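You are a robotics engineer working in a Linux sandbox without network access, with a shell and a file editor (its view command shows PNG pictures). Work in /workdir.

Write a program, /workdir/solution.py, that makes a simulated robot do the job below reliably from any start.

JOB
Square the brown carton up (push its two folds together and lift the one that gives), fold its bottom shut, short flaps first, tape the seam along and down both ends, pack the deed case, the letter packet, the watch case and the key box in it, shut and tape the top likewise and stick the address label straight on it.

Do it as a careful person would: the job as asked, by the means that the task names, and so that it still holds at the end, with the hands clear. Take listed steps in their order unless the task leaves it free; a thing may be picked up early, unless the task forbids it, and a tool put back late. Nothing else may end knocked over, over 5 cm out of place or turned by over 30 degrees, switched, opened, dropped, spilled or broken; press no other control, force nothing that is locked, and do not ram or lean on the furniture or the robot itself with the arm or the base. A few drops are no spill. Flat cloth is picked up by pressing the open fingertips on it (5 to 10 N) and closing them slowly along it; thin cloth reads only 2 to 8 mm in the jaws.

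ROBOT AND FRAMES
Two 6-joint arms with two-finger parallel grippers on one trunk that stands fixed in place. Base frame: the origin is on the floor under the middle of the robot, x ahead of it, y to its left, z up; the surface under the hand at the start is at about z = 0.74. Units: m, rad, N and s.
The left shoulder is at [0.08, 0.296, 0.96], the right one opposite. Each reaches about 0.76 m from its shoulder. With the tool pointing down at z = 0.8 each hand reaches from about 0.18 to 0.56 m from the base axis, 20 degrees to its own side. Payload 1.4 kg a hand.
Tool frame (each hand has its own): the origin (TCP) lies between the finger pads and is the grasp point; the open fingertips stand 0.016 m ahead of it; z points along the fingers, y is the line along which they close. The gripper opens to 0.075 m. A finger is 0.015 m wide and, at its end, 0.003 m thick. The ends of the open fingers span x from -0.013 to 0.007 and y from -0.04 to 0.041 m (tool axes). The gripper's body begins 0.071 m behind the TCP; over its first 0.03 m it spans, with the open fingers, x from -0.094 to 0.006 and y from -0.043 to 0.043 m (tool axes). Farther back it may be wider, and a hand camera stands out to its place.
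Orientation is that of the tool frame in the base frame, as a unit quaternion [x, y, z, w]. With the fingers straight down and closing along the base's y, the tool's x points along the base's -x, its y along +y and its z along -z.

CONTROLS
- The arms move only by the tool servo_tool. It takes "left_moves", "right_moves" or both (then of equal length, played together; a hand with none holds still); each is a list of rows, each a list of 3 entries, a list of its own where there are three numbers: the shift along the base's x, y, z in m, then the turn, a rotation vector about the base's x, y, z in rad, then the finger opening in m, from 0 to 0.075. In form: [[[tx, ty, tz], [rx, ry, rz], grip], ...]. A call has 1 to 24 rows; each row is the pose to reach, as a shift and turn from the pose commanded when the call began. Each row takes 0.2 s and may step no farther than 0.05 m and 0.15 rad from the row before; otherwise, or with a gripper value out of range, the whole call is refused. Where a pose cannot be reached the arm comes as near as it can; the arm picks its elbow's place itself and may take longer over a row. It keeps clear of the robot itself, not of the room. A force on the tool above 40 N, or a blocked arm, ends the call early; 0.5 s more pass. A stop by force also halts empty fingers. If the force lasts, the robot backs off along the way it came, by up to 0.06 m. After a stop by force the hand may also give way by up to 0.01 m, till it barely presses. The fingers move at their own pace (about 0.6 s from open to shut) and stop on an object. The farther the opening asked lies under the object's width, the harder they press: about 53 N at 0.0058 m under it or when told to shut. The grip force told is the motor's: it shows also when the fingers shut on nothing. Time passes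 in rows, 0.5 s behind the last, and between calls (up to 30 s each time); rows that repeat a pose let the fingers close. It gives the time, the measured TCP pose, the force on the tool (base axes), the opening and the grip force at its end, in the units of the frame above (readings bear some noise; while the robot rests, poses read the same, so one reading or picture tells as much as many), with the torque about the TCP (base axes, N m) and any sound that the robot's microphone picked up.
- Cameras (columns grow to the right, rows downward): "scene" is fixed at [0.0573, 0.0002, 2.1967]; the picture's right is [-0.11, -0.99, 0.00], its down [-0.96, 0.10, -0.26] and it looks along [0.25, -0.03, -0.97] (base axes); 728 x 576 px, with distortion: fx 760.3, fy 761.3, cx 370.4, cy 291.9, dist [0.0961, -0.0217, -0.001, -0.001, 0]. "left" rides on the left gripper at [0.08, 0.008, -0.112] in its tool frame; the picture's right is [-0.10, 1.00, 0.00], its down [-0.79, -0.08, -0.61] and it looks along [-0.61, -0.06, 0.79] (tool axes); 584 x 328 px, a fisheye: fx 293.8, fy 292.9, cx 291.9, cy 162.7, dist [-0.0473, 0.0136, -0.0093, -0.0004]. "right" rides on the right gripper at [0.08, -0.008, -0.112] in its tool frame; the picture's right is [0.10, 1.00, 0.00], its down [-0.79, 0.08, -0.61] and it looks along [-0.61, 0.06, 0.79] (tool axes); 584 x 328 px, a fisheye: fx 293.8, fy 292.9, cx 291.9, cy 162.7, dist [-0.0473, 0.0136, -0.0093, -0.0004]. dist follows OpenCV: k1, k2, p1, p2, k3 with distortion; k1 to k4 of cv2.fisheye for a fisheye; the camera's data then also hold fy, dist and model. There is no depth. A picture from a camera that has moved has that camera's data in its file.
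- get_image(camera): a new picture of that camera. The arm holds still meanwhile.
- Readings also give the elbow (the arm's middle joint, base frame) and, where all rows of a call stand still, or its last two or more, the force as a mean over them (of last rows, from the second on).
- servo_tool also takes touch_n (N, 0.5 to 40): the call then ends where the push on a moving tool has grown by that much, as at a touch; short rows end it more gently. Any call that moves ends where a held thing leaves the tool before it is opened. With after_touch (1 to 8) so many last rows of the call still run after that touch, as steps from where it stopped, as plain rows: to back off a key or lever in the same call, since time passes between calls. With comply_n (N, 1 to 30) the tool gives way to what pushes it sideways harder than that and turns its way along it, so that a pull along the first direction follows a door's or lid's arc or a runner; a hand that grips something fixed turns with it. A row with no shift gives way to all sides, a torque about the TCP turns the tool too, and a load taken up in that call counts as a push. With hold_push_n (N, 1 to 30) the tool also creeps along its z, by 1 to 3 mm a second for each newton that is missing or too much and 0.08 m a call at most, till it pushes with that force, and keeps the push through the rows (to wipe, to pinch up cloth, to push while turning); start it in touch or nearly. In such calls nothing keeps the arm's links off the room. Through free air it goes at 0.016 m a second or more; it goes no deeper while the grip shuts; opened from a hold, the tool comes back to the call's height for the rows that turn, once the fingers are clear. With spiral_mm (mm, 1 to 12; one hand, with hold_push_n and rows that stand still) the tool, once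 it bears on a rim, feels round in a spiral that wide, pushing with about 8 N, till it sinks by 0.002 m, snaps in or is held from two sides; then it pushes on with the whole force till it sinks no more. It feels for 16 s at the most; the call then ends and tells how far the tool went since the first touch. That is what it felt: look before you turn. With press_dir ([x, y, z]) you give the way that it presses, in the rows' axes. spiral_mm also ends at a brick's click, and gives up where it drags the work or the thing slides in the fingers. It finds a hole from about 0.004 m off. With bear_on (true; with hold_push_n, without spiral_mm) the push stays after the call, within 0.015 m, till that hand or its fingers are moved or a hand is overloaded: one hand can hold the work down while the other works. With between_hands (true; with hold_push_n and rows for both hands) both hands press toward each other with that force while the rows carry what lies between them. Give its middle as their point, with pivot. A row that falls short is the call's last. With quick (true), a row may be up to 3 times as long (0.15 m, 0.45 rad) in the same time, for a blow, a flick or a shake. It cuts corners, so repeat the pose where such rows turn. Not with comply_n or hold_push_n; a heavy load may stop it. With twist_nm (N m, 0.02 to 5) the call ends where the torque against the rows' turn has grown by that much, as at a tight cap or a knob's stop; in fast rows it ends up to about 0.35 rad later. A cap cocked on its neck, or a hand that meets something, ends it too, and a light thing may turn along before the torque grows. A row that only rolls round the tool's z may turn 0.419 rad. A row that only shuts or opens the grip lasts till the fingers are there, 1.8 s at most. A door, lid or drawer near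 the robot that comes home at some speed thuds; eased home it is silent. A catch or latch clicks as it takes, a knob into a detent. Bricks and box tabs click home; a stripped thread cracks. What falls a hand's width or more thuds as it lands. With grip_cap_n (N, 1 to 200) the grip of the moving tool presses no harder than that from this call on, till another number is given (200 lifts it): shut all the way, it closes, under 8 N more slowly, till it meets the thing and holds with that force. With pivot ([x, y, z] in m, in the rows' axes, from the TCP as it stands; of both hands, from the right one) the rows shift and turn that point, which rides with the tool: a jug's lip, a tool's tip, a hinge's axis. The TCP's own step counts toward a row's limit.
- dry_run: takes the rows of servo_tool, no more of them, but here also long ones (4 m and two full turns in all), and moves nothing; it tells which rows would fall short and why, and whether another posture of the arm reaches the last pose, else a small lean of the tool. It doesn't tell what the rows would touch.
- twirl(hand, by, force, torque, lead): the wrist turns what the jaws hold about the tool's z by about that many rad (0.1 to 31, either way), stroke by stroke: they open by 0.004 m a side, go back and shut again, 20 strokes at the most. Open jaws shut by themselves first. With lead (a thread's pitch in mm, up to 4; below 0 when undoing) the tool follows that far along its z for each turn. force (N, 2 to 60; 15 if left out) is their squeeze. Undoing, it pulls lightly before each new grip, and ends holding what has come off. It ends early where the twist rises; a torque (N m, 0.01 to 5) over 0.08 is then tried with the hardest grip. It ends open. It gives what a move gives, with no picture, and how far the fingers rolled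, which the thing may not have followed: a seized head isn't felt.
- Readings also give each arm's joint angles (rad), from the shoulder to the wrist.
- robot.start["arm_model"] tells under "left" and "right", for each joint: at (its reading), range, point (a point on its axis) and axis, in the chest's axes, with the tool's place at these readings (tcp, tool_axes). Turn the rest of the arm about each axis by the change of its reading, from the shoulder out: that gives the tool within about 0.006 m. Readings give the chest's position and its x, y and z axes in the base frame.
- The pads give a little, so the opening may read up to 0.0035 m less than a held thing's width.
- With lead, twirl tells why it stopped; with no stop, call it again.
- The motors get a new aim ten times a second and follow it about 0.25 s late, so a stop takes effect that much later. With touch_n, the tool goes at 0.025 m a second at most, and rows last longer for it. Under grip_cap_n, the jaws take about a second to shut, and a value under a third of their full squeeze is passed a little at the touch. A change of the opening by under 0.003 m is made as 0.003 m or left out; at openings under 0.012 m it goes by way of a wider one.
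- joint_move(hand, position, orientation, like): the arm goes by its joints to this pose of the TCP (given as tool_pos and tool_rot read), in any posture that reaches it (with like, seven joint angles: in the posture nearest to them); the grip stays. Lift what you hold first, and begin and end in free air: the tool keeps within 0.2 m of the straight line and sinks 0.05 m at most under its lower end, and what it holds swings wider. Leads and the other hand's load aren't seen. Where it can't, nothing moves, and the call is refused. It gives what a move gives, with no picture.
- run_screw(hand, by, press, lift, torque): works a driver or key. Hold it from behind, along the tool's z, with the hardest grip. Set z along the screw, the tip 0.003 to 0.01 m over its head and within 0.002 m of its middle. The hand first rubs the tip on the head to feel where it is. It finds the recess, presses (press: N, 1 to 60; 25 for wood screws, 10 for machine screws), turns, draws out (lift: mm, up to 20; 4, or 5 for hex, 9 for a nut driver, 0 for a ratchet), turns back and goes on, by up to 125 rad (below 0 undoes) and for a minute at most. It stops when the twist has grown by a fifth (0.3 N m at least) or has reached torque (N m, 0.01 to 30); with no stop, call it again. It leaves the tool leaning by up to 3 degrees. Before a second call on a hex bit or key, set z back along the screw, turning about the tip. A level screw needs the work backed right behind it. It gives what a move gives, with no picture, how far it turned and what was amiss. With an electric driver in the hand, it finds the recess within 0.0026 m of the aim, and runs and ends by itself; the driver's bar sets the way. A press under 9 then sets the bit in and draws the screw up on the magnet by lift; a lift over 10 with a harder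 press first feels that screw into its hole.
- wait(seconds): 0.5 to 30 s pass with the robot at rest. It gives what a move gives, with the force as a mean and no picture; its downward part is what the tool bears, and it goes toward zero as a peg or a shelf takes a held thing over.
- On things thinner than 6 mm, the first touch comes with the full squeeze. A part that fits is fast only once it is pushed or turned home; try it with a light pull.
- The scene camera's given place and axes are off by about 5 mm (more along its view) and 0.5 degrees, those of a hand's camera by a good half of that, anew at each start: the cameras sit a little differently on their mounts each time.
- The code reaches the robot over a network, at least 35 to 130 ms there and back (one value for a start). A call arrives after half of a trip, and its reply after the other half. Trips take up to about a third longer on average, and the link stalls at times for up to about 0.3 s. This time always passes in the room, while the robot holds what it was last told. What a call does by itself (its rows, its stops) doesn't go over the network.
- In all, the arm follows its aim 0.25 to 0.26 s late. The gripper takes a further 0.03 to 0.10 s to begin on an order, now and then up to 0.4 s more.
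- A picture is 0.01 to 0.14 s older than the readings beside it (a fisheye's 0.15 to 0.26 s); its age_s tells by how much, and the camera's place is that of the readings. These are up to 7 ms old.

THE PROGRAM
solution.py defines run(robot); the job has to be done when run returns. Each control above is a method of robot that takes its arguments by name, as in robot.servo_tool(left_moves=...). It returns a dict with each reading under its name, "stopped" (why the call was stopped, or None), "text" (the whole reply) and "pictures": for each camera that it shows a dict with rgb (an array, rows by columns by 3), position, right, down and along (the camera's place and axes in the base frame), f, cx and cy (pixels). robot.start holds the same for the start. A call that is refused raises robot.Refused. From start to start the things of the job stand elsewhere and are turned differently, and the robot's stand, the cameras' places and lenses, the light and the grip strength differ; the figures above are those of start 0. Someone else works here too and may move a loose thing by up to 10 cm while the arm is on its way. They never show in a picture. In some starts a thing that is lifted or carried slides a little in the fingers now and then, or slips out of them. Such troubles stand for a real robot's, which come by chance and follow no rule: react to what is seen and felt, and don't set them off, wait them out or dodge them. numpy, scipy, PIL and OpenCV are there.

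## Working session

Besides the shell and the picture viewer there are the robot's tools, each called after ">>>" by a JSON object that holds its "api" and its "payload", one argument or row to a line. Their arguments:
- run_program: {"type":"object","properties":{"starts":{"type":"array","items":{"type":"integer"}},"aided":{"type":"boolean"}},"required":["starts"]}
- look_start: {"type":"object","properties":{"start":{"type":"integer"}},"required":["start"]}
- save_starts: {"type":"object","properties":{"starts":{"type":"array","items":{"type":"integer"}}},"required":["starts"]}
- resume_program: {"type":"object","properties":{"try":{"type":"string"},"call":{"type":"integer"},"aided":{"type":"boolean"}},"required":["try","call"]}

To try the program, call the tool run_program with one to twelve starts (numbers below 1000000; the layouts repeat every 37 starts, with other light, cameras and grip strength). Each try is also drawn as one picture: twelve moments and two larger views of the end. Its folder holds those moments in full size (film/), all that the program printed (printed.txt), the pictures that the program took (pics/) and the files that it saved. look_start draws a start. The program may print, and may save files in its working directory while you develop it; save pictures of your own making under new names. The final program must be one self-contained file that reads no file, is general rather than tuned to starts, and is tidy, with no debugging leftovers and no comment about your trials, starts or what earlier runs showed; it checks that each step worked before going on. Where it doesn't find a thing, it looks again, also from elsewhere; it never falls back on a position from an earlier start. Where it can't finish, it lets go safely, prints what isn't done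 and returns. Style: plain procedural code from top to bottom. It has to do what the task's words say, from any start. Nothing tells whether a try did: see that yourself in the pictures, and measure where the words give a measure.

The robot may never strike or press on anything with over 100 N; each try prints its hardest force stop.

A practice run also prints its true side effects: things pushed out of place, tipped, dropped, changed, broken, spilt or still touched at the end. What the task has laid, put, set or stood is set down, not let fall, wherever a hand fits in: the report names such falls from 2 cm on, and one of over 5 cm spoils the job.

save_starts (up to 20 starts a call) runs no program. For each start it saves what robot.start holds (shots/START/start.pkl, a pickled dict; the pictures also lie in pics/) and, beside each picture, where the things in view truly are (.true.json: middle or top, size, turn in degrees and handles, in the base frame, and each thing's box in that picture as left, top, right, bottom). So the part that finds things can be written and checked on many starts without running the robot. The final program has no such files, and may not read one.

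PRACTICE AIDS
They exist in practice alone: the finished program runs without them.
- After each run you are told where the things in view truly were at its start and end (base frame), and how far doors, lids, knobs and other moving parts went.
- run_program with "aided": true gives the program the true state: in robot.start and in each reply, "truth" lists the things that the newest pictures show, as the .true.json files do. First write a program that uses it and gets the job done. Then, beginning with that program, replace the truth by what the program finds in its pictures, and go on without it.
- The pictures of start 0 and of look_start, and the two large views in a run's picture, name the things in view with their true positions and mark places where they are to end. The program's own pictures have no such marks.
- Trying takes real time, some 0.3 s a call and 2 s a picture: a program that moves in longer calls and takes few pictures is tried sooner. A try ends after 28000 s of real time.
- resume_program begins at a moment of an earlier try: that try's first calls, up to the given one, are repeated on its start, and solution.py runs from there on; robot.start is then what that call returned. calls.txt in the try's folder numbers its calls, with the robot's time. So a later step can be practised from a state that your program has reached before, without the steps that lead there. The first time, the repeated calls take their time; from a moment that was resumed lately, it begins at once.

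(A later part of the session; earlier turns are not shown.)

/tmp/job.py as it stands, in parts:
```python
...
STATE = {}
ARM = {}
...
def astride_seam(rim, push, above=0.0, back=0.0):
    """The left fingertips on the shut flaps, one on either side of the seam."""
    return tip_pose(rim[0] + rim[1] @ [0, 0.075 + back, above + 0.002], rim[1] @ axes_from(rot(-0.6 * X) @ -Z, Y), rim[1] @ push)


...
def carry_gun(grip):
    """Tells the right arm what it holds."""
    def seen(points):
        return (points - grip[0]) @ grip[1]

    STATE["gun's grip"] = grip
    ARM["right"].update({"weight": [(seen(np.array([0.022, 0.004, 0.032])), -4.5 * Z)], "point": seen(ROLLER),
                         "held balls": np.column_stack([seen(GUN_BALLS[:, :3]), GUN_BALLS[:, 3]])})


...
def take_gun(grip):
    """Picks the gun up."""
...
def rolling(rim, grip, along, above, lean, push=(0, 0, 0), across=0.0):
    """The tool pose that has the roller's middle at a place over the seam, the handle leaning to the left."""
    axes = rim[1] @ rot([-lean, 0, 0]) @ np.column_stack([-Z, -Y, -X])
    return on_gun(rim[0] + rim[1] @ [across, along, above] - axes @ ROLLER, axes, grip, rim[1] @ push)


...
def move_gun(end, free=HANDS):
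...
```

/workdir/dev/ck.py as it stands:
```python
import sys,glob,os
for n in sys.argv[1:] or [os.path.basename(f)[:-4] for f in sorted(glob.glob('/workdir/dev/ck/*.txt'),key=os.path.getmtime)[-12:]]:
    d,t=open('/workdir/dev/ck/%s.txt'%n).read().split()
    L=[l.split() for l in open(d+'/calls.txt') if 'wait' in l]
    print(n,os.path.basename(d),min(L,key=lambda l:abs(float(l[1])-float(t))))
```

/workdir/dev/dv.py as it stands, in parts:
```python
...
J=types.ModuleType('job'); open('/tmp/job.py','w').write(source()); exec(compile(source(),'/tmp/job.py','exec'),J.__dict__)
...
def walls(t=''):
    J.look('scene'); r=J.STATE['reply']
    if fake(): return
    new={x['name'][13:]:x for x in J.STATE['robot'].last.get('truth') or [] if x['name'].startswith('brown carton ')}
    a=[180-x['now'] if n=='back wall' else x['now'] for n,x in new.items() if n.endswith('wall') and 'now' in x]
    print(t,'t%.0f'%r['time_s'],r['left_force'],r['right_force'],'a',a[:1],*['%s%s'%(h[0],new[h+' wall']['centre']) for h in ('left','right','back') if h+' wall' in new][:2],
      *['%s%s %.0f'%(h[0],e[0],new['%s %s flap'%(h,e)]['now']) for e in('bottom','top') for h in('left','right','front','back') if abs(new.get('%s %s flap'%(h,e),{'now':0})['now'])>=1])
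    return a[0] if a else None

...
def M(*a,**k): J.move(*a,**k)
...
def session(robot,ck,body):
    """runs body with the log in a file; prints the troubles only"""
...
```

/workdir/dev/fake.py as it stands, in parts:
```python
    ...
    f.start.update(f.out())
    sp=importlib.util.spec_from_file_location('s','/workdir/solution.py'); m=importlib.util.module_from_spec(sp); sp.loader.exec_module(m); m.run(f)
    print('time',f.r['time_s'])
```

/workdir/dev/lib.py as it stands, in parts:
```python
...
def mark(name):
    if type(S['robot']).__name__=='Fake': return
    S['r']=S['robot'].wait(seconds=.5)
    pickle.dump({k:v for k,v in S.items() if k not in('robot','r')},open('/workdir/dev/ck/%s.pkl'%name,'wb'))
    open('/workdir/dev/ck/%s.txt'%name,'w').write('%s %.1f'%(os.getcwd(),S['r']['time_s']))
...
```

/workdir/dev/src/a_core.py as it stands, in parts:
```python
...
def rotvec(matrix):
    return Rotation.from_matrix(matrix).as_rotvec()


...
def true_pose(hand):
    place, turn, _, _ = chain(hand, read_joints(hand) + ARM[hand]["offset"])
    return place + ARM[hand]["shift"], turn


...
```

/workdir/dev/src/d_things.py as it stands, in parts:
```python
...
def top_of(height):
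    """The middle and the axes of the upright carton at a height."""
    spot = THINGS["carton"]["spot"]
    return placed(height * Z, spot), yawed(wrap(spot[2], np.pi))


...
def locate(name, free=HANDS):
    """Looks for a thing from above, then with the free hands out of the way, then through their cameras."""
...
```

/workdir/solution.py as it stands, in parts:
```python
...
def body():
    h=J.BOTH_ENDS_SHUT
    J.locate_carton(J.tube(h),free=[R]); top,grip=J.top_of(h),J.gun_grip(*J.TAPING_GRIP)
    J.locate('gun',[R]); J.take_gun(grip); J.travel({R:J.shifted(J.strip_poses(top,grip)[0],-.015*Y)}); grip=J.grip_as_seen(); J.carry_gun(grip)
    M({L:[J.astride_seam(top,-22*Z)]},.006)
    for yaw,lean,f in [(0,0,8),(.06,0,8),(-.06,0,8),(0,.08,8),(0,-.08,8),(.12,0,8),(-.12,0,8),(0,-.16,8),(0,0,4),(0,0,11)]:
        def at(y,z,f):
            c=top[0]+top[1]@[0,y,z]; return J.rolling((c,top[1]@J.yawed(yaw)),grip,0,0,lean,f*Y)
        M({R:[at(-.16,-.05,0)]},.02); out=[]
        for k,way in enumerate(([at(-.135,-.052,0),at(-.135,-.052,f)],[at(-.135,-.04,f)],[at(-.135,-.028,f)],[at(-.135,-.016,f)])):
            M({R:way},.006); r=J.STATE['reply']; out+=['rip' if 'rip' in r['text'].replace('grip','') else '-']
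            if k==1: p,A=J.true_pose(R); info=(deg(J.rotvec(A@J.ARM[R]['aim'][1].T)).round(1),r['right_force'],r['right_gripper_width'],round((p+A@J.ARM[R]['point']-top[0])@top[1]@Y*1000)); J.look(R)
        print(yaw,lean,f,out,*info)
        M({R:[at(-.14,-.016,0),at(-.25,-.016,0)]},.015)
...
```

```bash
cd /workdir; cat dev/src/h_goods.py dev/src/i_label.py dev/src/j_run.py
```

```text
# ---------------------------------------------------------------- handling the goods
# A grip is (turned about, tilt along the thing, shift along it, twist, lean across it).
# The thing turns and leans to suit the jaws as they shut.

# Where the goods go: how far from the seam, how far to the left at least (the right short flap swings deep
# into the carton), and how high over the table.
BERTHS = {"deed case": (0.036, 0.029, 0.008), "letter packet": (-0.03, -0.006, 0.008),
          "watch case": (-0.03, -0.001, 0.032), "key box": (0.036, -0.001, 0.044)}


def on_good(name, spot, grip, above=0.0):
    """The tool's pose on one of the goods."""
    turn, tilt, shift, twist, lean = grip
    point = placed((size_of(name)[2] - 0.017 + 0.012 * abs(lean) + above) * Z, spot) + yawed(spot[2] + turn) @ X * shift
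    return tip_pose(point, yawed(spot[2] + turn + twist) @ rot(lean * X) @ rot(-tilt * Y) @ DOWN)


def plain(grip, lean=0.0):
    return (*grip[:3], 0.0, lean)


def opening_for(name, grip):
    return min(OPEN, size_of(name)[1] + 0.02 + 0.03 * abs(grip[3]) + 0.02 * abs(grip[4]))


def balls_of(name, spot):
    """Centres and radii of balls that fill a loose thing at a spot."""
    if name == "gun":
        return placed(GUN_BALLS[:, :3], spot), GUN_BALLS[:, 3]
    length, width, height = size_of(name)
    thin = min(width, height)
    points = [(x * (length - thin), y * (width - thin), thin / 2) for x in np.linspace(-0.5, 0.5, 4) for y in (-0.5, 0.5)]
    return placed(np.array(points), spot), np.full(8, thin / 2)


def carry_good(hand, name, grip):
    """Tells the arm what it holds."""
    pose, (centres, radii) = on_good(name, np.zeros(3), plain(grip)), balls_of(name, np.zeros(3))
    ARM[hand]["held balls"] = np.column_stack([(centres - pose[0]) @ pose[1], radii])
    ARM[hand]["good"] = name, THINGS.pop(name)["spot"], grip


def packing_poses(hand, name, carton, grip):
    """From beside the open carton over its flaps and down to a good's place in it."""
    s, turn, (across, _, floor) = SIDE[hand], wrap(carton[2], np.pi), BERTHS[name]

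    def at(x, y, above, lean):
        place = placed(np.array([x, y + s * (grip[2] - 0.022), 0]), [*carton[:2], turn])
        return on_good(name, [*place[:2], turn - s * np.pi / 2 - grip[0]], plain(grip, s * lean), above)

    lean, beside = 0.12 * np.sign(across), s * (0.2 + size_of(name)[0] / 2)
    return [at(0, beside + s * 0.04, 0.1, 0), at(0, beside, 0.205, 0.3), at(0, -0.006, 0.205, 0.3), at(across / 3, -0.006, 0.13, 0.1),
            at(across, -0.003, floor + 0.04, lean), at(across, 0, floor + 0.003, lean)]


def picking_poses(name, spot, grip):
    """From where the hand's camera sees one of the goods whole, down to the grip."""
    place, axes, _ = pose = on_good(name, spot, grip)
    return [shifted(pose, axes @ [0.03, 0, -0.08] + 0.025 * Z), shifted(pose, 0.03 * (Z - axes @ Z)), pose]


def take_good(hand, name, grip):
    park([other_hand(hand)])
    set_opening([hand], OPEN)
    travel({hand: picking_poses(name, spot_of(name), grip)[0]})
    expect(hand, name)
    poses, width = picking_poses(name, spot_of(name), grip), size_of(name)[1]
    move({hand: poses[1:2]}, 0.02, jaws={hand: opening_for(name, grip)})
    move({hand: poses[2:]}, 0.015)
    set_opening([hand], 0, grip_cap_n=20)
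    if abs(opening_of(hand) - width) > 0.005:
        raise Trouble("the %s is not between the fingers" % name)
    carry_good(hand, name, grip)
    move({hand: poses[1:2]}, 0.02)


def put_good(hand, name, poses, play_in_jaws=0.01):
    """Takes one of the goods down through some poses, lets go and comes back up."""
    move({hand: poses[:-1]}, 0.015)
    move({hand: poses[-1:]}, 0.008)
    set_opening([hand], min(OPEN, size_of(name)[1] + play_in_jaws), grip_cap_n=200)
    carry_nothing(hand)
    move({hand: poses[::-1]}, 0.015)


def put_on_table(hand, name, spot, grip):
    poses = [shifted(pose, 0.001 * Z) for pose in picking_poses(name, spot, grip)[1:]]
    travel({hand: poses[0]}, 0.7)
    put_good(hand, name, poses, 0.012 + 0.05 * abs(grip[4]))
    note(name, spot, standing(size_of(name)))


def lay_goods_down():
    """Puts goods that are in the hands back where they were taken from."""
    for hand in HANDS:
        if ARM[hand]["good"]:
            put_on_table(hand, *ARM[hand]["good"])


def picking_room(name, spot, hand, grip):
    """How well a grip suits: the room that it leaves, less something for being askew."""
    poses = picking_poses(name, spot, grip)
    if joints_for(hand, shifted(poses[-1], 0.015 * yawed(heading_of(hand, spot)) @ X)) is None:
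        return -1.0
    free = room(hand, poses, opening_for(name, grip), [name])
    return min(0.02, free) - np.abs(grip) @ [0, 0.003, 0.02, 0.015, 0.012]


def packing_choice(name, spot, skews=(0, 0.2, -0.2)):
    """The room, the hand and the grip of the best way from a spot into the carton."""
    choices = [(hand, (turn, 0.2, s * max(0, BERTHS[name][1] + 0.022 * s), twist, lean))
               for hand, s in SIDE.items() for turn, twist, lean in itertools.product((0, np.pi), skews, skews)]
    return max((picking_room(name, spot, *choice), *choice) for choice in choices)


def clearance(name, spot, boxes):
    return min(box_gap(*balls_of(name, spot), box) for box in boxes)


def boxes_but(*names):
    return [box for name, thing in THINGS.items() if name not in names for box in thing["boxes"]]


def free_spots(name):
    """Spots, nearest first, where one of the goods would be out of the way and in reach for packing."""
    start, boxes = spot_of(name), boxes_but(name) + STATE["kept free"] + gun_areas(STATE["gun's stand"])
    spots = np.array(list(itertools.product(np.arange(0.24, 0.58, 0.025), np.arange(-0.75, 0.76, 0.025),
                                            start[2] + np.arange(-4, 5) * np.pi / 8)))
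    spots = sorted(spots[within_table(spots) > 0.04], key=lambda spot: apart(spot, start))
    for gap, spot in itertools.product((0.03, 0.016), spots):
        if (within_table(balls_of(name, spot)[0]).min() > 0.015 and clearance(name, spot, boxes) > gap
                and packing_choice(name, spot, [0])[0] > gap / 2):
            yield spot


def lies_flat(name):
    return size_of(name)[2] == GOODS[name][0][2]


def draw_near(name):
    """Draws one of the goods toward the nearer arm and turns it to point that way. Tells whether there was a way."""
    spot = spot_of(name)
    hand = HANDS[int(spot[1] < 0)]
    heading = heading_of(hand, spot)
    off = wrap(spot[2] - heading, np.pi)
    spot[2], point = heading + off, size_of(name)[2] * Z
    strokes = itertools.product((0.1, 0.06, 0.03, 0.015), (1, 0.7, 0.4, 0), (0, 0.5, -0.5, 1, -1))
    for length, share, aside in sorted(strokes, key=lambda stroke: -stroke[0] * np.cos(stroke[2]) - 0.07 * stroke[1] * abs(off)):
        end = spot - length * yawed(heading + aside) @ X - share * off * Z
        if clearance(name, end, boxes_but(name)) < 0.012:
            continue
        for tilt, roll in itertools.product((0.2, 0.45, 0.6, GRIPPY), [0] if share else [0, 1.3, -1.3, 1.9, -1.9]):
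            way = dragging(hand, spot, end, point, tilt, roll)
            if room(hand, way, 0.015, [name]) > 0.005:
                park([other_hand(hand)])
                drag({hand: way}, 0 if roll else 0.015)
                return True
    return False


def best_grips(name):
    """The best ways (room, hand, grip) to take one of the goods where it is."""
    shift = 0.5 * size_of(name)[0] - 0.02
    grips = itertools.product((0, np.pi), (-0.25, 0, 0.2, 0.45, 0.7, 0.85, 1.0), (0, shift, -shift),
                              (0, 0.2, -0.2, 0.4, -0.4), (0, 0.25, -0.25))
    choices = sorted((picking_room(name, spot_of(name), hand, grip), hand, grip) for grip in grips for hand in HANDS)[::-1]
    return [choice for choice in choices[:20] if choice[0] > choices[0][0] - 0.004]


def put_aside(name, least_room=0.005):
    """Carries one of the goods to a free spot and leaves it lying flat there. Tells whether there was a way."""
    lay_goods_down()
    for strokes in range(4):
        locate(name)
        choices = best_grips(name)
        if choices[0][0] > 0.007 or strokes == 3 or not draw_near(name):
            break
    for end in free_spots(name) if choices[0][0] > least_room else []:
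        for (_, hand, grip), lean in itertools.product(choices, [0] if lies_flat(name) else [0.8, -0.8]):
            if picking_room(name, end, hand, plain(grip, lean)) > 0.008 - 0.01 * abs(lean):
                take_good(hand, name, grip)
                put_on_table(hand, name, end, plain(grip, lean))
                STATE["size", name] = GOODS[name][0]
                return True
    return False


def in_carton(name):
    """Whether one of the goods shows through the carton's opening."""
    return share_of(look("scene"), GOODS[name][1], *top_of(ONE_END_SHUT), (0.075, 0.115)) > 0.004


def pack_one(name):
    lay_goods_down()
    if name not in THINGS:
        park()
        if in_carton(name):
            return
    locate(name)
    if (packing_choice(name, spot_of(name))[0] < 0.005 or not lies_flat(name)) and put_aside(name, -0.012):
        locate(name)
    locate_carton(tube(ONE_END_SHUT))
    freedom, hand, grip = packing_choice(name, spot_of(name))
    if freedom < -0.005 or not lies_flat(name):
        raise Trouble("the %s cannot be taken as it lies" % name)
    take_good(hand, name, grip)
    poses = packing_poses(hand, name, spot_of("carton"), grip)
    travel({hand: poses[0]}, 0.7)
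    expect_carton()
    move({hand: poses[1:3]})
    put_good(hand, name, poses[2:])


def pack():
    STATE["kept free"] = []
    for name in BERTHS:
        persist(pack_one, name, tries=6)


# ---------------------------------------------------------------- the label

def on_label(spot, height, grip, back=0.0, dip=0.0):
    """The tool's pose round the label's free end; grip is (swung to the side, tilted down, side of the camera)."""
    swing, tilt, side = grip
    axes = yawed(spot[2] + swing) @ rot([0, tilt + dip, 0]) @ axes_from(X, side * Y)
    point = placed(np.array([0.016 - LABEL[0] / 2, -0.022 * np.sin(swing), height]), spot)
    return tip_pose(point - back * axes[:, 2], axes)


def label_spot(carton):
    """Where the label belongs: lengthwise on the far long flap."""
    turn = wrap(carton[2], np.pi)
    return np.array([*placed(0.036 * X, [*carton[:2], turn])[:2], turn - np.pi / 2])


def label_poses(grip, carton):
    """The left hand's poses at the feeder and over the carton."""
    feeder, height = spot_of("feeder"), FEEDER[2] + 0.004
    taking = [on_label(feeder, height + up, grip, back, dip)
              for up, back, dip in ((0, 0.05, 0), (0, 0, 0), (0.008, 0, 0), (0.03, 0, -0.1), (0.06, 0, -0.2), (0.12, 0, -0.25))]
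    laying = [on_label(label_spot(carton), BOTH_ENDS_SHUT + up, grip, 0, -0.05) for up in (0.08, 0.008, 0.013)]
    return taking, laying


def pressing(along, force=0.0, above=0.0):
    """The right fingertips side by side on the label."""
    middle, axes = top_of(BOTH_ENDS_SHUT)
    return tip_pose(middle + axes @ [0.036, along, above + 0.002], axes @ axes_from(0.6 * Y - 0.8 * Z, -Y), -force * Z)


def label_choice():
    """The left hand's grip on the label, and the carton's spot, that leave most room."""
    def score(choice):
        (taking, laying), carton = label_poses(*choice), box_round(tube(BOTH_ENDS_SHUT), choice[1])
        free = min(box_gap(*arm_balls("left", pose, 0.03), carton) for pose in taking)
        return min(0.02, free, room("left", taking + laying, 0.03, ["feeder", "carton"])) - 0.03 * apart(choice[1], work)

    work = STATE["work spot"]
    grips = [(swing, tilt, side) for tilt in (0.4, 0.5) for swing in (0, 0.4, -0.4) for side in (-1, 1)]
    return max(itertools.product(grips, [work + [0, y, turn] for y in (0, -0.05, -0.1) for turn in (0, 0.7)]), key=score)


def label_in_hand():
    pause()
    view, tool = look("left"), true_pose("left")
    return mask_of(view, "white")[near(view, view["rays"], tool[0] + tool[1] @ [0, 0, 0.05], 0.03)].mean() > 0.03


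def take_label(grip):
    locate("feeder")
    eyes = [placed(np.array([back, 0, 0.22]), spot_of("feeder")) for back in (-0.17, -0.22, -0.27, -0.12)]
    set_opening(["left"], OPEN)
    if look_from("left", eyes, placed(FEEDER * Z - 0.02 * X, spot_of("feeder"))):
        expect("left", "feeder")
    taking, laying = label_poses(grip, spot_of("carton"))
    set_opening(["left"], 0.03)
    travel({"left": taking[0]})
    move({"left": taking[1:2]}, 0.01)
    set_opening(["left"], 0)
    move({"left": taking[2:]}, 0.005)
    travel({"left": laying[0]}, 0.6)
    if not label_in_hand():
        raise Trouble("the label is not between the fingers")


def stick_label():
    grip, stand = label_choice()
    persist(turn_to, stand + round(spot_of("carton")[2] / np.pi) * np.pi * Z, BOTH_ENDS_SHUT)
    persist(take_label, grip)
    locate_carton(tube(BOTH_ENDS_SHUT), free=["right"])
    _, laying = label_poses(grip, spot_of("carton"))
    set_opening(["right"], 0.045)
    travel({"right": pressing(-0.1, 0, 0.06)})
    move({"left": laying[:2]}, 0.005)
    move({"right": [pressing(-0.03, 0, 0.01)]}, 0.015)
    move({"right": [pressing(-0.03), pressing(-0.03, 6)]}, 0.004)
    move({"left": laying[2:]}, 0.002, jaws={"left": 0.01})
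    back = -unit(laying[2][1] @ Z * [1, 1, 0])
    move({"left": [shifted(laying[2], 0.03 * back)]}, 0.004)
    move({"left": [shifted(laying[2], 0.06 * back + 0.06 * Z)]})
    park(["left"])
    move({"right": [pressing(along, force, above) for along in (-0.03, -0.01, 0.01, 0.03, 0.048, -0.048)
                    for force, above in ((0, 0.006), (0, 0), (6, 0), (12, 0), (12, 0), (0, 0), (0, 0.006))]}, 0.01)
    move({"right": [pressing(-0.1, 0, 0.08)]})
    park()
    locate_carton(tube(BOTH_ENDS_SHUT))
    middle, axes = top_of(BOTH_ENDS_SHUT)
    if share_of(look("scene"), "white", middle + 0.036 * axes @ X, axes, (0.025, 0.04)) < 0.6:
        raise Trouble("the label does not lie on the carton")


# ---------------------------------------------------------------- the job

def area(spot, x, y):
    """A low box on the table, between two x and two y about a spot."""
    return box_round(np.array([x, y, (0, 0.06)]).T, spot)


def plan_work():
    """Chooses where the carton is opened and where it is to stand, and the room that is kept free for that."""
    start, edge = spot_of("carton"), STATE["table edges"][0, 0]
    STATE["turning x"] = min([0.455] + [0.25 + box_gap(np.array([[0.4, 0, TABLE]]), 0, thing["boxes"][0])
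                                        for name, thing in THINGS.items() if name == "poster"])
    for y in np.arange(np.clip(start[1], 0, 0.1), -0.11, -0.01):
        flat = np.array([np.clip(start[0], 0.42, STATE["turning x"] - 0.005), y, 0])
        balls = arm_balls("left", folds_held(flat, 0, np.pi / 2)["left"], 0), (placed(FLAT, flat), 0.02)
        if min(box_gap(*some, box) for some in balls for box in THINGS["feeder"]["boxes"]) > 0.025:
            break
    for x, y in ((0.405, 0), (0.395, -0.015), (0.385, -0.03)):
        work = np.array([np.clip(edge + 0.09, x, 0.43 + y), y, 0])
        if min(box_gap(placed(tube(0.1), work), 0, box) for box in THINGS["feeder"]["boxes"]) > 0.04:
            break
    kept = [box_round(FLAT, spot) for spot in np.linspace(start, flat, 4)[1:]]
    kept += [area(flat, (-0.12, 0.1), (-0.39, 0.17)), area(work, (-0.14, 0.19), (-0.2, 0.2))]
    STATE.update({"opening spot": flat, "work spot": work, "kept free": kept})


def gun_stand(movable):
    """Where the gun is best laid, turned so that it can be taken in the grip for taping, if some goods can be moved."""
    grip = max(CARRYING_GRIPS, key=lambda grip: min(0.025, gun_room(spot_of("gun"), grip)))
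    loose = ["gun", "carton", *movable]

    def score(spot):
        free = min(within_table(placed(ROLL.mean(0), spot)) - 0.025, within_table(placed(ROLLER, spot)) + 0.01,
                   clearance("gun", spot, STATE["kept free"] + boxes_but("gun", *movable)) + 0.01)
        if free < 0:
            return free - 1
        free = min(0.022, free, gun_room(spot, grip, loose), gun_room(spot, gun_grip(*TAPING_GRIP), loose))
        inside = min(0.15, within_table(placed(ROLL.mean(0), spot)))
        return free + 0.15 * inside - 0.012 * any(in_guns_way(name, spot) for name in movable)

    turns = np.r_[0.4:1.9:0.15, -2.4:-1.3:0.15]
    return max(np.array(list(itertools.product(np.arange(0.25, 0.56, 0.025), np.arange(-0.36, -0.7, -0.025), turns))), key=score)


def gun_areas(spot):
    """The room that the lying gun and the hand on it need."""
    return [area(spot, (-0.02, 0.155), (-0.065, 0.065)), area(spot, (-0.155, 0), (-0.06, 0.03))]


def in_guns_way(name, spot):
    return clearance(name, spot_of(name), gun_areas(spot)) < 0.012


def make_room():
    """Moves the gun, and those goods that are in the way or would be behind the carton, to the sides."""
    plan_work()
    stand = STATE["gun's stand"] = gun_stand(GOODS)
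    waiting = [name for name in GOODS if clearance(name, spot_of(name), STATE["kept free"] + gun_areas(stand)) < 0.012
               or spot_of(name)[0] > 0.4 + 0.6 * abs(spot_of(name)[1])]
    for name in waiting * 2:
        if name in waiting and persist(put_aside, name):
            waiting.remove(name)
    if any(in_guns_way(name, stand) for name in waiting):
        STATE["gun's stand"] = gun_stand([])
    persist(move_gun, STATE["gun's stand"])


def return_gun():
    """Puts the gun back where it lay at first; the carton is slid aside if it stands in the way."""
    home, start, body = STATE["gun's home"], spot_of("carton"), tube(BOTH_ENDS_SHUT)
    centres, radii = balls_of("gun", home)

    def score(spot):
        feeder = min(box_gap(placed(body * [1, t, 0.3], spot), 0, box) for t in (0.5, 1) for box in THINGS["feeder"]["boxes"])
        return min(0.03, box_gap(centres, radii, box_round(body, spot)) - 0.025, feeder) - 0.02 * apart(spot, start)

    spots = [start] + [np.array([x, y, start[2]]) for x in (STATE["work spot"][0], max(0.36, STATE["table edges"][0, 0] + 0.09))
                       for y in np.arange(start[1], 0.24, 0.02)]
    persist(turn_to, max(spots, key=score), BOTH_ENDS_SHUT)
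    park()
    persist(move_gun, home)
    park()


def look_round():
    persist(survey)
    persist(calibrate, tries=3)
    persist(survey)


def give_up():
    """Sets down what the hands hold and takes them out of the way, as far as that can be done."""
    for step in (lambda: withdraw(HANDS), lay_goods_down, lay_gun_down, park):
        try:
            step()
        except (Trouble, STATE["robot"].Refused) as trouble:
            print("While letting go: %s." % trouble)


def run(robot):
    begin(robot)
    steps = [("find the things", look_round),
             ("make room", make_room),
             ("square the carton up", lambda: persist(square_up, tries=6)),
             ("fold the bottom shut", lambda: shut(ONE_END_SHUT)),
             ("tape the bottom", lambda: tape_seam(ONE_END_SHUT)),
             ("turn the carton over", turn_over),
             ("pack the goods", pack),
             ("fold the top shut", shut_top),
             ("tape the top", lambda: tape_seam(BOTH_ENDS_SHUT)),
             ("stick the label on", stick_label),
             ("put the tape gun back", return_gun)]
    for done, (_, step) in enumerate(steps):
        try:
            step()
        except (Trouble, robot.Refused) as trouble:
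            give_up()
            print("Stopped because %s. Not done: %s." % (trouble, ", ".join(name for name, _ in steps[done:])))
            return
    print("The carton is packed, taped and labelled.")
```

```bash
cd /workdir; cat runs/125_start89/log.txt | cut -c1-200; echo; sed -n '/# tape2/,$p' runs/124_start89/log.txt | cut -c1-170 | head -70
```

```text
  carton t838 90 [ 0.426 -0.001 -0.021] 0.99 [  0.428   0.54    6.057 200.   ] true ([0.42, -0.009, 0.748], 87.0) lb 90 fb 90 bb 90 lt 99 rt 90 ft 90 bt 90
  find gun scene [ 0.514 -0.524  0.829] 0.70 err None
FAILED t839 Trouble('there is no free way for the arm') body:6 take_gun:1423 travel:378
end C [0.338, -0.006, 0.792] yaw 87.0 tilt 90 | I [0.42, -0.009, 0.748] | babo 90 | bato 90 | frbo 90 | frto 90 | lebo 90 | leto 99 | lewa 88 | rito 90 | riwa 88

# tape2 t838
  carton t838 90 [ 0.426 -0.001 -0.021] 0.99 [  0.429   0.538   6.061 200.   ] true None fb 90 lt 99 rt 90 ft 90 bt 90
  find gun scene [ 0.514 -0.524  0.829] 0.69 err (array([ 9., 11.]), 4)
  find gun scene [ 0.514 -0.524  0.829] 0.67 err (array([ 9., 11.]), 4)
  find gun right [ 0.518 -0.53   0.785] 0.60 err (array([13.,  5.]), 2)
  find gun scene [ 0.497 -0.532  0.73 ] 0.85 err (array([10.,  8.]), 3)
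  find gun right [ 0.497 -0.534  0.718] 0.72 err (array([10.,  6.]), 2)
  grip (array([ 0.126, -0.035, -0.001]), np.float64(0.9476223294279807), 1451)
  wall lag -1.6 [0.6, -7.0, -4.1] [-2.4, 0.6, 23.9]
  wall lag -0.7 [0.2, -7.3, -5.6] [-2.5, 0.8, 24.9]
  wall lag -4.4 [-1.9, -2.1, 5.5] [-4.2, 1.3, 24.1]
   NOTE t907 heard: snap
  carton t920 90 [ 0.427 -0.001 -0.018] 0.95 [  0.662   0.646   8.366 200.   ] true None
  share right tape 0.00
  !! t927 tape_once the tape does not lie as it should tape_once:1560
  carton t930 90 [ 0.426 -0.001 -0.022] 0.99 [  0.603   0.654   7.818 200.   ] true None lt 99 rt 90 ft 90 bt 90
  carton t936 90 [ 0.426 -0.001 -0.017] 0.98 [  0.691   0.561   8.234 200.   ] true None lt 99 rt 90 ft 90 bt 90
  carton t939 90 [ 0.426 -0.001 -0.022] 0.98 [  0.433   0.556   6.068 200.   ] true None lt 99 rt 90 ft 90 bt 90
  find gun scene [ 0.505 -0.524  0.764] 0.80 err (array([ 9., 11.]), 5)
  find gun right [ 0.504 -0.529  0.741] 0.69 err (array([8., 6.]), 3)
  grip (array([ 0.147, -0.037, -0.001]), np.float64(0.9332874828060522), 1454)
  wall lag -1.8 [-0.5, -9.0, -2.5] [0.0, 1.7, 24.8]
  wall lag -0.7 [0.0, -7.5, -5.3] [-1.0, 0.4, 24.9]
  wall lag -5.0 [-1.0, -0.9, 4.9] [-2.3, 2.6, 25.2]
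   NOTE t990 heard: snap
  carton t1003 90 [ 0.426 -0.001 -0.024] 0.99 [  0.644   0.708   8.495 200.   ] true None
  share right tape 0.00
  !! t1011 tape_once the tape does not lie as it should tape_once:1560
  carton t1013 90 [ 0.426 -0.001 -0.028] 0.99 [  0.508   0.727   6.841 200.   ] true None lt 99 rt 90 ft 90 bt 90
  carton t1019 90 [ 0.426 -0.001 -0.014] 0.96 [  0.778   0.523   8.526 200.   ] true None lt 99 rt 90 ft 90 bt 90
  carton t1022 90 [ 0.426 -0.001 -0.023] 0.99 [  0.432   0.553   6.048 200.   ] true None lt 99 rt 90 ft 90 bt 90
  find gun scene [ 0.509 -0.52   0.799] 0.80 err (array([ 9., 11.]), 5)
  find gun right [ 0.508 -0.525  0.775] 0.68 err (array([8., 6.]), 3)
  grip (array([ 0.156, -0.034, -0.001]), np.float64(0.9597501734906315), 1441)
  wall lag -2.2 [-0.3, -8.2, -4.0] [-1.8, 1.9, 25.0]
  wall lag -0.2 [0.0, -6.8, -5.9] [-2.5, 2.0, 25.6]
  wall lag -3.8 [-1.3, -1.8, 3.2] [-2.7, 2.3, 26.5]
   NOTE t1074 heard: snap
  carton t1087 90 [ 0.426 -0.001 -0.026] 0.99 [  0.564   0.61    7.288 200.   ] true None
  share right tape 0.00
  !! t1094 tape_once the tape does not lie as it should tape_once:1560
  carton t1096 90 [ 0.426 -0.001 -0.03 ] 0.99 [  0.507   0.74    6.766 200.   ] true None lt 99 rt 90 ft 90 bt 90
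  carton t1102 90 [ 0.426 -0.001 -0.018] 0.98 [  0.675   0.557   8.084 200.   ] true None lt 99 rt 90 ft 90 bt 90
  carton t1106 90 [ 0.426 -0.001 -0.023] 0.99 [  0.435   0.553   6.039 200.   ] true None lt 99 rt 90 ft 90 bt 90
  find gun scene [ 0.518 -0.514  0.841] 0.85 err (array([ 9., 10.]), 4)
  find gun scene [ 0.518 -0.514  0.842] 0.85 err (array([ 9., 10.]), 4)
  find gun right [ 0.521 -0.52   0.794] 0.60 err (array([12.,  4.]), 1)
  find gun scene [ 0.497 -0.532  0.739] 0.83 err (array([10.,  9.]), 3)
  find gun right [ 0.498 -0.534  0.726] 0.72 err (array([11.,  7.]), 3)
  grip (array([ 0.16 , -0.033, -0.001]), np.float64(0.9542662116040955), 1465)
  wall lag -2.0 [-1.4, -9.4, -4.4] [-0.8, 3.0, 25.6]
  wall lag -0.1 [-0.5, -7.7, -5.1] [-0.8, 1.4, 26.2]
  wall lag -4.5 [-0.1, 0.0, 4.6] [-0.7, 2.0, 25.5]
   NOTE t1173 heard: snap
  carton t1186 90 [ 0.427 -0.001 -0.017] 0.95 [  0.736   0.611   8.664 200.   ] true None
  share right tape 0.00
  !! t1194 tape_once the tape does not lie as it should tape_once:1560
FAILED t1194 Trouble('the tape does not lie as it should') body:5 steps:242 tape_seam:1566 tape_once:1560
end C [0.339, -0.006, 0.792] yaw 87.0 tilt 90 | bato 90 | frto 90 | leto 99 | lewa 88 | rito 90 | riwa 88
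```

```bash
cd /workdir; python - <<'E'
s=open('solution.py').read()
s=s.replace("J.locate('gun',[R]); J.take_gun(grip);","J.move_gun(J.STATE[\"gun's stand\"],[R]); J.take_gun(grip);")
s=s.replace("    M({L:[J.astride_seam(top,-22*Z)]},.006)\n","    M({L:[J.astride_seam(top,-22*Z)]},.006); mark('gun89')\n")
open('solution.py','w').write(s)
E
cat solution.py | head -8
```

```text
import sys; sys.path.insert(0,'/workdir/dev')
from dv import *
def body():
    h=J.BOTH_ENDS_SHUT
    J.locate_carton(J.tube(h),free=[R]); top,grip=J.top_of(h),J.gun_grip(*J.TAPING_GRIP)
    J.move_gun(J.STATE["gun's stand"],[R]); J.take_gun(grip); J.travel({R:J.shifted(J.strip_poses(top,grip)[0],-.015*Y)}); grip=J.grip_as_seen(); J.carry_gun(grip)
    M({L:[J.astride_seam(top,-22*Z)]},.006); mark('gun89')
    for yaw,lean,f in [(0,0,8),(.06,0,8),(-.06,0,8),(0,.08,8),(0,-.08,8),(.12,0,8),(-.12,0,8),(0,-.16,8),(0,0,4),(0,0,11)]:
```

>>> {"api": "resume_program", "payload": {
  "try": "124_start89",
  "call": 458,
  "aided": true
}}

```text
start 89: the program ran to its end; ended at 975 s after 100 calls; force stops 0; side effects: cp carton back top is still touched; cp carton front top is still touched; cp gun is still touched; picture: runs/126_start89/film.png
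truly, at the start (base frame, m): brown carton middle [0.525, 0.141, 0.742], turned -90.0 degrees; deed case middle [0.462, -0.43, 0.758], turned -162.0 degrees; brown carton inside top [0.48, 0.141, 0.823], turned -90.0 degrees; letter packet middle [0.409, 0.414, 0.752], turned -40.0 degrees; watch case middle [0.744, 0.251, 0.756], turned -52.0 degrees; key box middle [0.563, 0.326, 0.753], turned -179.0 degrees; address label middle [0.605, 0.448, 0.815], turned -82.0 degrees; brown carton back bottom flap middle [0.434, -0.019, 0.751], turned to 0.0 degrees (shut 90.0, open 0.0); brown carton front bottom flap middle [0.433, 0.141, 0.742], turned to 0.0 degrees (shut 90.0, open 0.0); brown carton back wall middle [0.525, -0.019, 0.751], turned to 178.0 degrees (shut 90.0, open 0.0); brown carton left bottom flap middle [0.437, 0.181, 0.748], turned to 0.0 degrees (shut 90.0, open 0.0); red tape gun middle [0.531, -0.212, 0.769], turned 16.0 degrees; brown carton left wall middle [0.525, 0.181, 0.748], turned to 2.0 degrees (shut 90.0, open 0.0); brown carton back top flap middle [0.616, -0.019, 0.751], turned to 0.0 degrees (shut 90.0, open 0.0)
truly, at the end (base frame, m): brown carton middle [0.339, -0.005, 0.792], turned 87.0 degrees; deed case middle [0.459, 0.024, 0.765], turned -91.0 degrees; brown carton inside top [0.42, -0.009, 0.748], turned 87.0 degrees; letter packet middle [0.388, -0.01, 0.759], turned -91.0 degrees; key box middle [0.452, -0.005, 0.796], turned 88.0 degrees; address label middle [0.605, 0.448, 0.815], turned -82.0 degrees; brown carton right top flap middle [0.426, 0.075, 0.839], turned to 90.0 degrees (shut 90.0, open 0.0); brown carton right wall middle [0.426, 0.116, 0.792], turned to 87.8 degrees (shut 90.0, open 0.0); brown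 carton back top flap middle [0.462, -0.005, 0.843], turned to 90.3 degrees (shut 90.0, open 0.0); brown carton front top flap middle [0.379, -0.007, 0.843], turned to 90.1 degrees (shut 90.0, open 0.0); brown carton back wall middle [0.503, -0.007, 0.792], turned to 92.2 degrees (shut 90.0, open 0.0); red tape gun middle [0.414, -0.3, 0.894], turned 157.0 degrees; brown carton back bottom flap middle [0.462, -0.005, 0.742], turned to 90.0 degrees (shut 90.0, open 0.0); brown carton front bottom flap middle [0.379, -0.007, 0.742], turned to 90.0 degrees (shut 90.0, open 0.0); brown carton left top flap middle [0.416, -0.087, 0.832], turned to 99.4 degrees (shut 90.0, open 0.0); brown carton left bottom flap middle [0.416, -0.087, 0.745], turned to 89.7 degrees (shut 90.0, open 0.0)
truly, parts that move: brown carton back bottom flap turns from 90 (shut) to 0 (open) degrees: 0 at the start, -2.7 to 90.3 on the way, 90 at the end; brown carton front bottom flap turns from 90 (shut) to 0 (open) degrees: 0 at the start, -1.4 to 90.3 on the way, 90 at the end; brown carton back wall turns from 90 (shut) to 0 (open) degrees: 178 at the start, 87.5 to 178 on the way, 92.2 at the end; brown carton left bottom flap turns from 90 (shut) to 0 (open) degrees: 0 at the start, -0.1 to 97.9 on the way, 89.7 at the end; brown carton left wall turns from 90 (shut) to 0 (open) degrees: 2 at the start, 2 to 92.5 on the way, 87.8 at the end; brown carton back top flap turns from 90 (shut) to 0 (open) degrees: 0 at the start, -0.8 to 90.3 on the way, 90.3 at the end; brown carton left top flap turns from 90 (shut) to 0 (open) degrees: 0 at the start, -0.9 to 172 on the way, 99.4 at the end; brown carton front top flap turns from 90 (shut) to 0 (open) degrees: 0 at the start, -4.8 to 90.3 on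 the way, 90.1 at the end
# END t975
```

```bash
cd /workdir; cat runs/126_start89/log.txt | cut -c1-200
```

```text
  carton t838 90 [ 0.426 -0.001 -0.021] 0.99 [  0.428   0.54    6.057 200.   ] true ([0.42, -0.009, 0.748], 87.0) lb 90 fb 90 bb 90 lt 99 rt 90 ft 90 bt 90
  find gun scene [ 0.514 -0.524  0.829] 0.70 err None
  find gun right [ 0.517 -0.531  0.778] 0.61 err (array([12.,  4.]), 2)
  find gun scene [ 0.497 -0.532  0.742] 0.86 err (array([10.,  8.]), 4)
  find gun right [ 0.496 -0.534  0.735] 0.71 err (array([9., 6.]), 3)
  grip (array([ 0.127, -0.036, -0.001]), np.float64(0.9368635437881874), 1473)
0 0 8 ['-', '-', '-', '-'] [ 0.3 -0.7  0.1] [0.6, -8.2, -6.0] 0.0218 -133
0.06 0 8 ['-', '-', '-', '-'] [ 0.2 -0.6 -0.5] [-0.8, -7.1, -5.1] 0.0218 -134
-0.06 0 8 ['-', '-', '-', '-'] [ 0.5 -1.4 -0.3] [0.1, -6.5, -5.2] 0.0218 -133
0 0.08 8 ['-', '-', '-', '-'] [ 0.4 -0.8  0. ] [-0.2, -7.1, -5.2] 0.0218 -133
0 -0.08 8 ['-', '-', '-', '-'] [ 0.2 -0.8 -0.2] [0.2, -7.6, -5.3] 0.0218 -133
0.12 0 8 ['-', '-', '-', '-'] [-0.2 -0.2 -0.6] [0.3, -8.4, -4.5] 0.0218 -136
-0.12 0 8 ['-', '-', 'rip', '-'] [ 2.1 -6.3 -0.2] [1.0, -7.3, 0.0] 0.0229 -125
   NOTE t945 heard: snap
0 -0.16 8 ['-', '-', 'rip', '-'] [ 0.3 -6.9 -0.8] [0.9, -6.9, 0.5] 0.0226 -134
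   NOTE t955 heard: snap
0 0 4 ['-', '-', 'rip', '-'] [ 0.6 -6.2 -1.3] [0.6, -5.2, 1.0] 0.0218 -136
   NOTE t964 heard: snap
0 0 11 ['-', '-', 'rip', '-'] [ 3.7 -6.5  0.8] [1.6, -8.0, -0.5] 0.0237 -114
   NOTE t975 heard: snap
# END t975
```

```bash
cd /workdir; python dev/vs.py 126 | tail -14; cat dev/vs.py; ls runs/126_start89 runs/126_start89/film
```

```text
0s:837 1s:837 2r:843 3s:855 4r:862 5r:875 6r:881 7r:891 8r:900 9r:910 10r:920 11r:930 12r:940 13r:949 14r:959 15r:969
"""vs.py RUN idx,idx,.. cols scale [crop] : views of a harness run; without idx lists them"""
import sys,glob,pickle
from PIL import Image,ImageDraw
a=sys.argv[1:]; V=pickle.load(open(glob.glob('/workdir/runs/%s*/views.pkl'%a[0])[0],'rb'))[0]
if len(a)<3: print(' '.join('%d%s:%d'%(i,v['camera'][0],v['t']) for i,v in enumerate(V) if v['t']>=float((a+[0])[1]))); sys.exit()
ims=[]
for i in map(int,a[1].split(',')):
    im=Image.fromarray(V[i]['rgb'])
    if len(a)>4 and (V[i]['camera']=='scene')==(len(a)==5): im=im.crop(tuple(map(int,a[4].split(','))))
    w=int(float(a[3])*584); im=im.resize((w,w*im.size[1]//im.size[0]),Image.LANCZOS); ImageDraw.Draw(im).text((3,3),'%d t%d'%(i,V[i]['t']),fill=(255,255,0)); ims.append(im)
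c=int(a[2]); h=max(i.size[1] for i in ims); W=Image.new('RGB',(w*c,h*-(-len(ims)//c)))
for i,im in enumerate(ims): W.paste(im,(i%c*w,i//c*h))
W.save('/workdir/v/a.png')
runs/126_start89:
calls.txt
film
film.png
log.txt
pics
printed.txt
solution.py
views.pkl

runs/126_start89/film:
00_0s.png
01_36s.png
02_78s.png
03_126s.png
04_192s.png
05_273s.png
06_378s.png
07_537s.png
08_740s.png
09_838s.png
10_855s.png
11_975s.png
```

```bash
cd /workdir; python dev/vs.py 126 6,11,12,13,14,15 2 1.2
```

```text
(no output)
```

View /workdir/v/a.png

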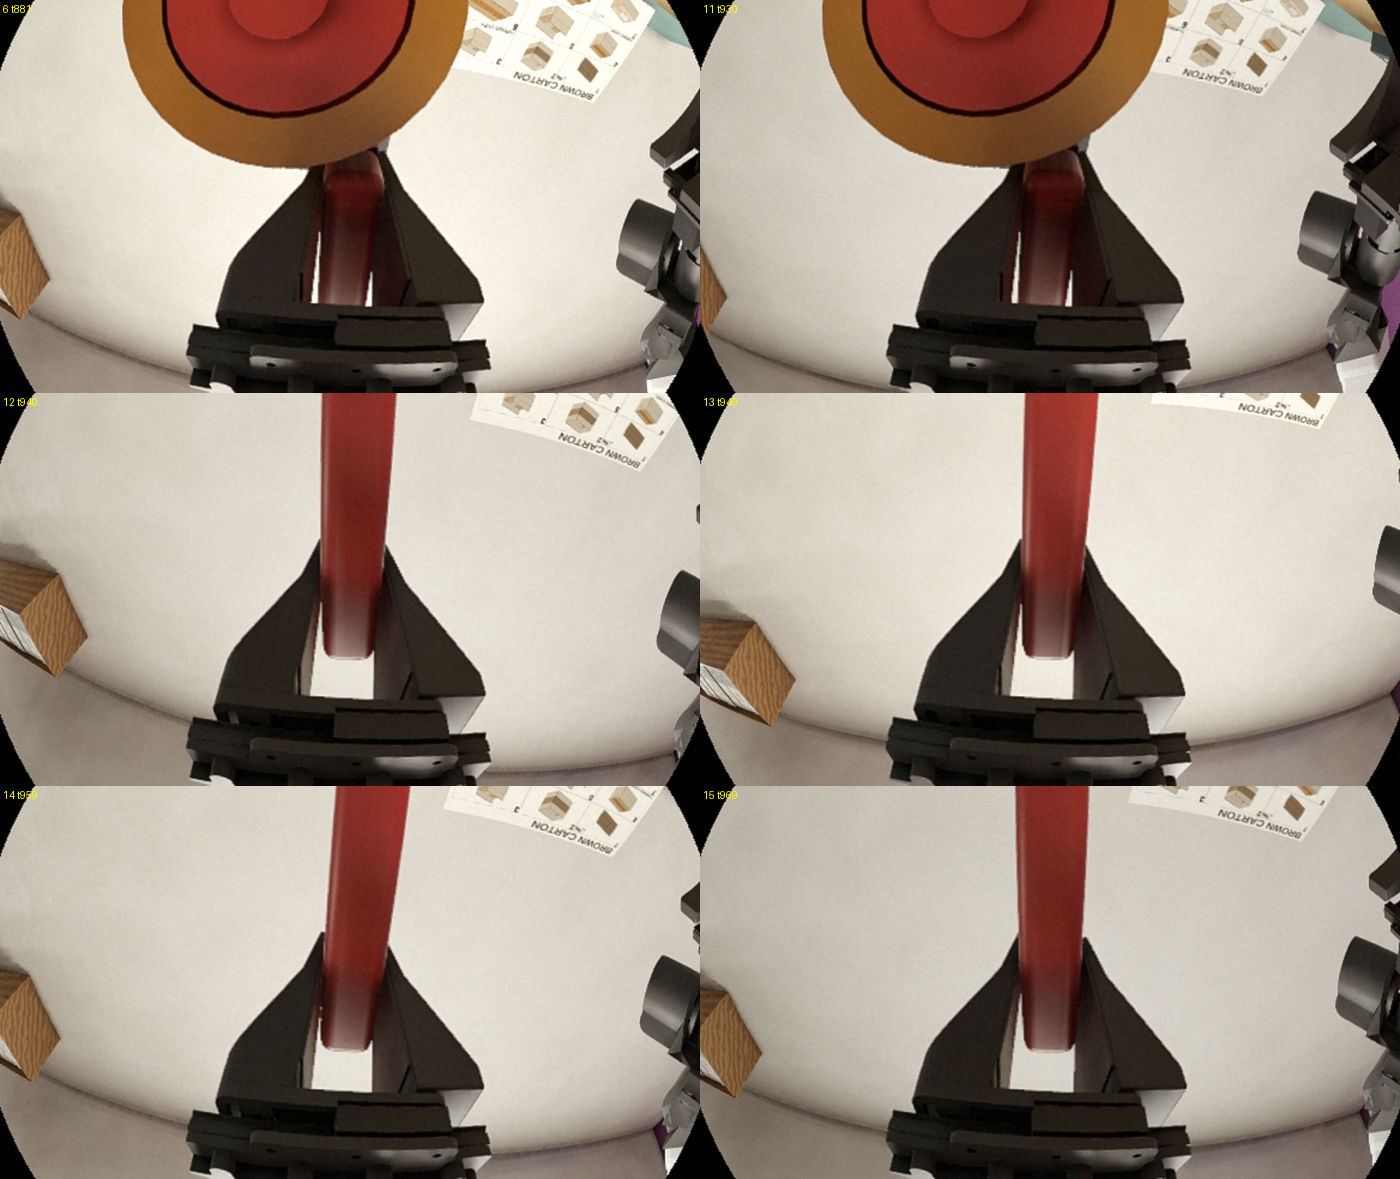

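```bash
cd /workdir; cat > solution.py <<'E'
import sys; sys.path.insert(0,'/workdir/dev')
from dv import *
def body():
    h=J.BOTH_ENDS_SHUT
    top,grip=J.top_of(h),J.STATE["gun's grip"]
    for z,x in [(-.042,0),(-.034,0),(-.047,0),(-.052,.015),(-.052,-.015),(-.065,0)]:
        def at(y,z,f): return J.rolling(top,grip,y,z,0,f*Y,x)
        M({R:[at(-.16,z,0)]},.02); out=[]
        for k,way in enumerate(([at(-.135,z,0),at(-.135,z,8)],[at(-.135,z+.012,8)],[at(-.135,z+.024,8)],[at(-.135,-.008,8)])):
            M({R:way},.006); r=J.STATE['reply']; out+=['rip' if 'rip' in r['text'].replace('grip','') else '-']
            if k==0: p,A=J.true_pose(R); info=(deg(J.rotvec(A@J.ARM[R]['aim'][1].T)).round(1),r['right_force'],((p+A@J.ARM[R]['point']-top[0])@top[1]*1000).round())
        print(z,x,out,*info)
        M({R:[at(-.14,-.01,0),at(-.25,-.01,0)]},.015)
def run(robot): session(robot,'gun89',body)
E
python dev/ck.py gun89
```

```text
gun89 126_start89 ['488', '877.2', 's', 'wait']
```

>>> {"api": "resume_program", "payload": {
  "try": "126_start89",
  "call": 488,
  "aided": true
}}

```text
start 89: the program ran to its end; ended at 936 s after 37 calls; force stops 0; side effects: cp carton back top is still touched; cp carton front top is still touched; cp gun is still touched; picture: runs/127_start89/film.png
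truly, at the start (base frame, m): brown carton middle [0.525, 0.141, 0.742], turned -90.0 degrees; deed case middle [0.462, -0.43, 0.758], turned -162.0 degrees; brown carton inside top [0.48, 0.141, 0.823], turned -90.0 degrees; letter packet middle [0.409, 0.414, 0.752], turned -40.0 degrees; watch case middle [0.744, 0.251, 0.756], turned -52.0 degrees; key box middle [0.563, 0.326, 0.753], turned -179.0 degrees; address label middle [0.605, 0.448, 0.815], turned -82.0 degrees; brown carton back bottom flap middle [0.434, -0.019, 0.751], turned to 0.0 degrees (shut 90.0, open 0.0); brown carton front bottom flap middle [0.433, 0.141, 0.742], turned to 0.0 degrees (shut 90.0, open 0.0); brown carton back wall middle [0.525, -0.019, 0.751], turned to 178.0 degrees (shut 90.0, open 0.0); brown carton left bottom flap middle [0.437, 0.181, 0.748], turned to 0.0 degrees (shut 90.0, open 0.0); red tape gun middle [0.531, -0.212, 0.769], turned 16.0 degrees; brown carton left wall middle [0.525, 0.181, 0.748], turned to 2.0 degrees (shut 90.0, open 0.0); brown carton back top flap middle [0.616, -0.019, 0.751], turned to 0.0 degrees (shut 90.0, open 0.0)
truly, at the end (base frame, m): brown carton middle [0.339, -0.005, 0.792], turned 87.0 degrees; key box middle [0.452, -0.005, 0.796], turned 88.0 degrees; address label middle [0.605, 0.448, 0.815], turned -82.0 degrees; brown carton right top flap middle [0.425, 0.075, 0.839], turned to 90.0 degrees (shut 90.0, open 0.0); red tape gun middle [0.418, -0.3, 0.978], turned 2.0 degrees; brown carton right wall middle [0.426, 0.116, 0.792], turned to 87.8 degrees (shut 90.0, open 0.0); brown carton back top flap middle [0.462, -0.005, 0.843], turned to 90.3 degrees (shut 90.0, open 0.0); brown carton front top flap middle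 [0.379, -0.007, 0.843], turned to 89.9 degrees (shut 90.0, open 0.0); brown carton back wall middle [0.502, -0.007, 0.792], turned to 92.2 degrees (shut 90.0, open 0.0); brown carton left top flap middle [0.415, -0.088, 0.832], turned to 99.4 degrees (shut 90.0, open 0.0); brown carton left wall middle [0.415, -0.128, 0.792], turned to 87.8 degrees (shut 90.0, open 0.0); label feeder middle [0.63, 0.452, 0.777], turned -82.0 degrees
truly, parts that move: brown carton back bottom flap turns from 90 (shut) to 0 (open) degrees: 0 at the start, 0 to 0 on the way, 0 at the end; brown carton front bottom flap turns from 90 (shut) to 0 (open) degrees: 0 at the start, 0 to 0 on the way, 0 at the end; brown carton back wall turns from 90 (shut) to 0 (open) degrees: 178 at the start, 92.2 to 178 on the way, 92.2 at the end; brown carton left bottom flap turns from 90 (shut) to 0 (open) degrees: 0 at the start, 0 to 89.7 on the way, 89.7 at the end; brown carton left wall turns from 90 (shut) to 0 (open) degrees: 2 at the start, 2 to 87.9 on the way, 87.8 at the end; brown carton back top flap turns from 90 (shut) to 0 (open) degrees: 0 at the start, 0 to 90.3 on the way, 90.3 at the end; brown carton right top flap turns from 90 (shut) to 0 (open) degrees: 90 at the start, 90 to 90 on the way, 90 at the end; brown carton right wall turns from 90 (shut) to 0 (open) degrees: 87.8 at the start, 87.8 to 87.8 on the way, 87.8 at the end
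# END t936
```

```bash
cd /workdir; cat runs/127_start89/log.txt | cut -c1-200
```

```text
-0.042 0 ['-', '-', '-', '-'] [ 0.6 -1.2 -0.1] [-1.8, -9.2, -4.6] [   5. -133.  -36.]
-0.034 0 ['-', '-', '-', '-'] [ 0.5 -1.2 -0.2] [-1.1, -9.1, -2.2] [   6. -133.  -28.]
-0.047 0 ['-', '-', '-', '-'] [ 0.3 -0.7  0.3] [-0.6, -8.6, -5.3] [   3. -132.  -42.]
-0.052 0.015 ['-', '-', '-', '-'] [ 0.5 -0.8  0.1] [-1.1, -9.0, -6.9] [  19. -132.  -47.]
-0.052 -0.015 ['rip', 'rip', '-', 'rip'] [ 0.4 -0.9 -0.1] [-1.6, -8.0, -4.6] [ -11. -133.  -47.]
   NOTE t926 heard: snap
-0.065 0 ['-', '-', '-', '-'] [ 0.5 -1.2  0.1] [-1.4, -9.3, -2.5] [   6. -132.  -59.]
# END t936
```

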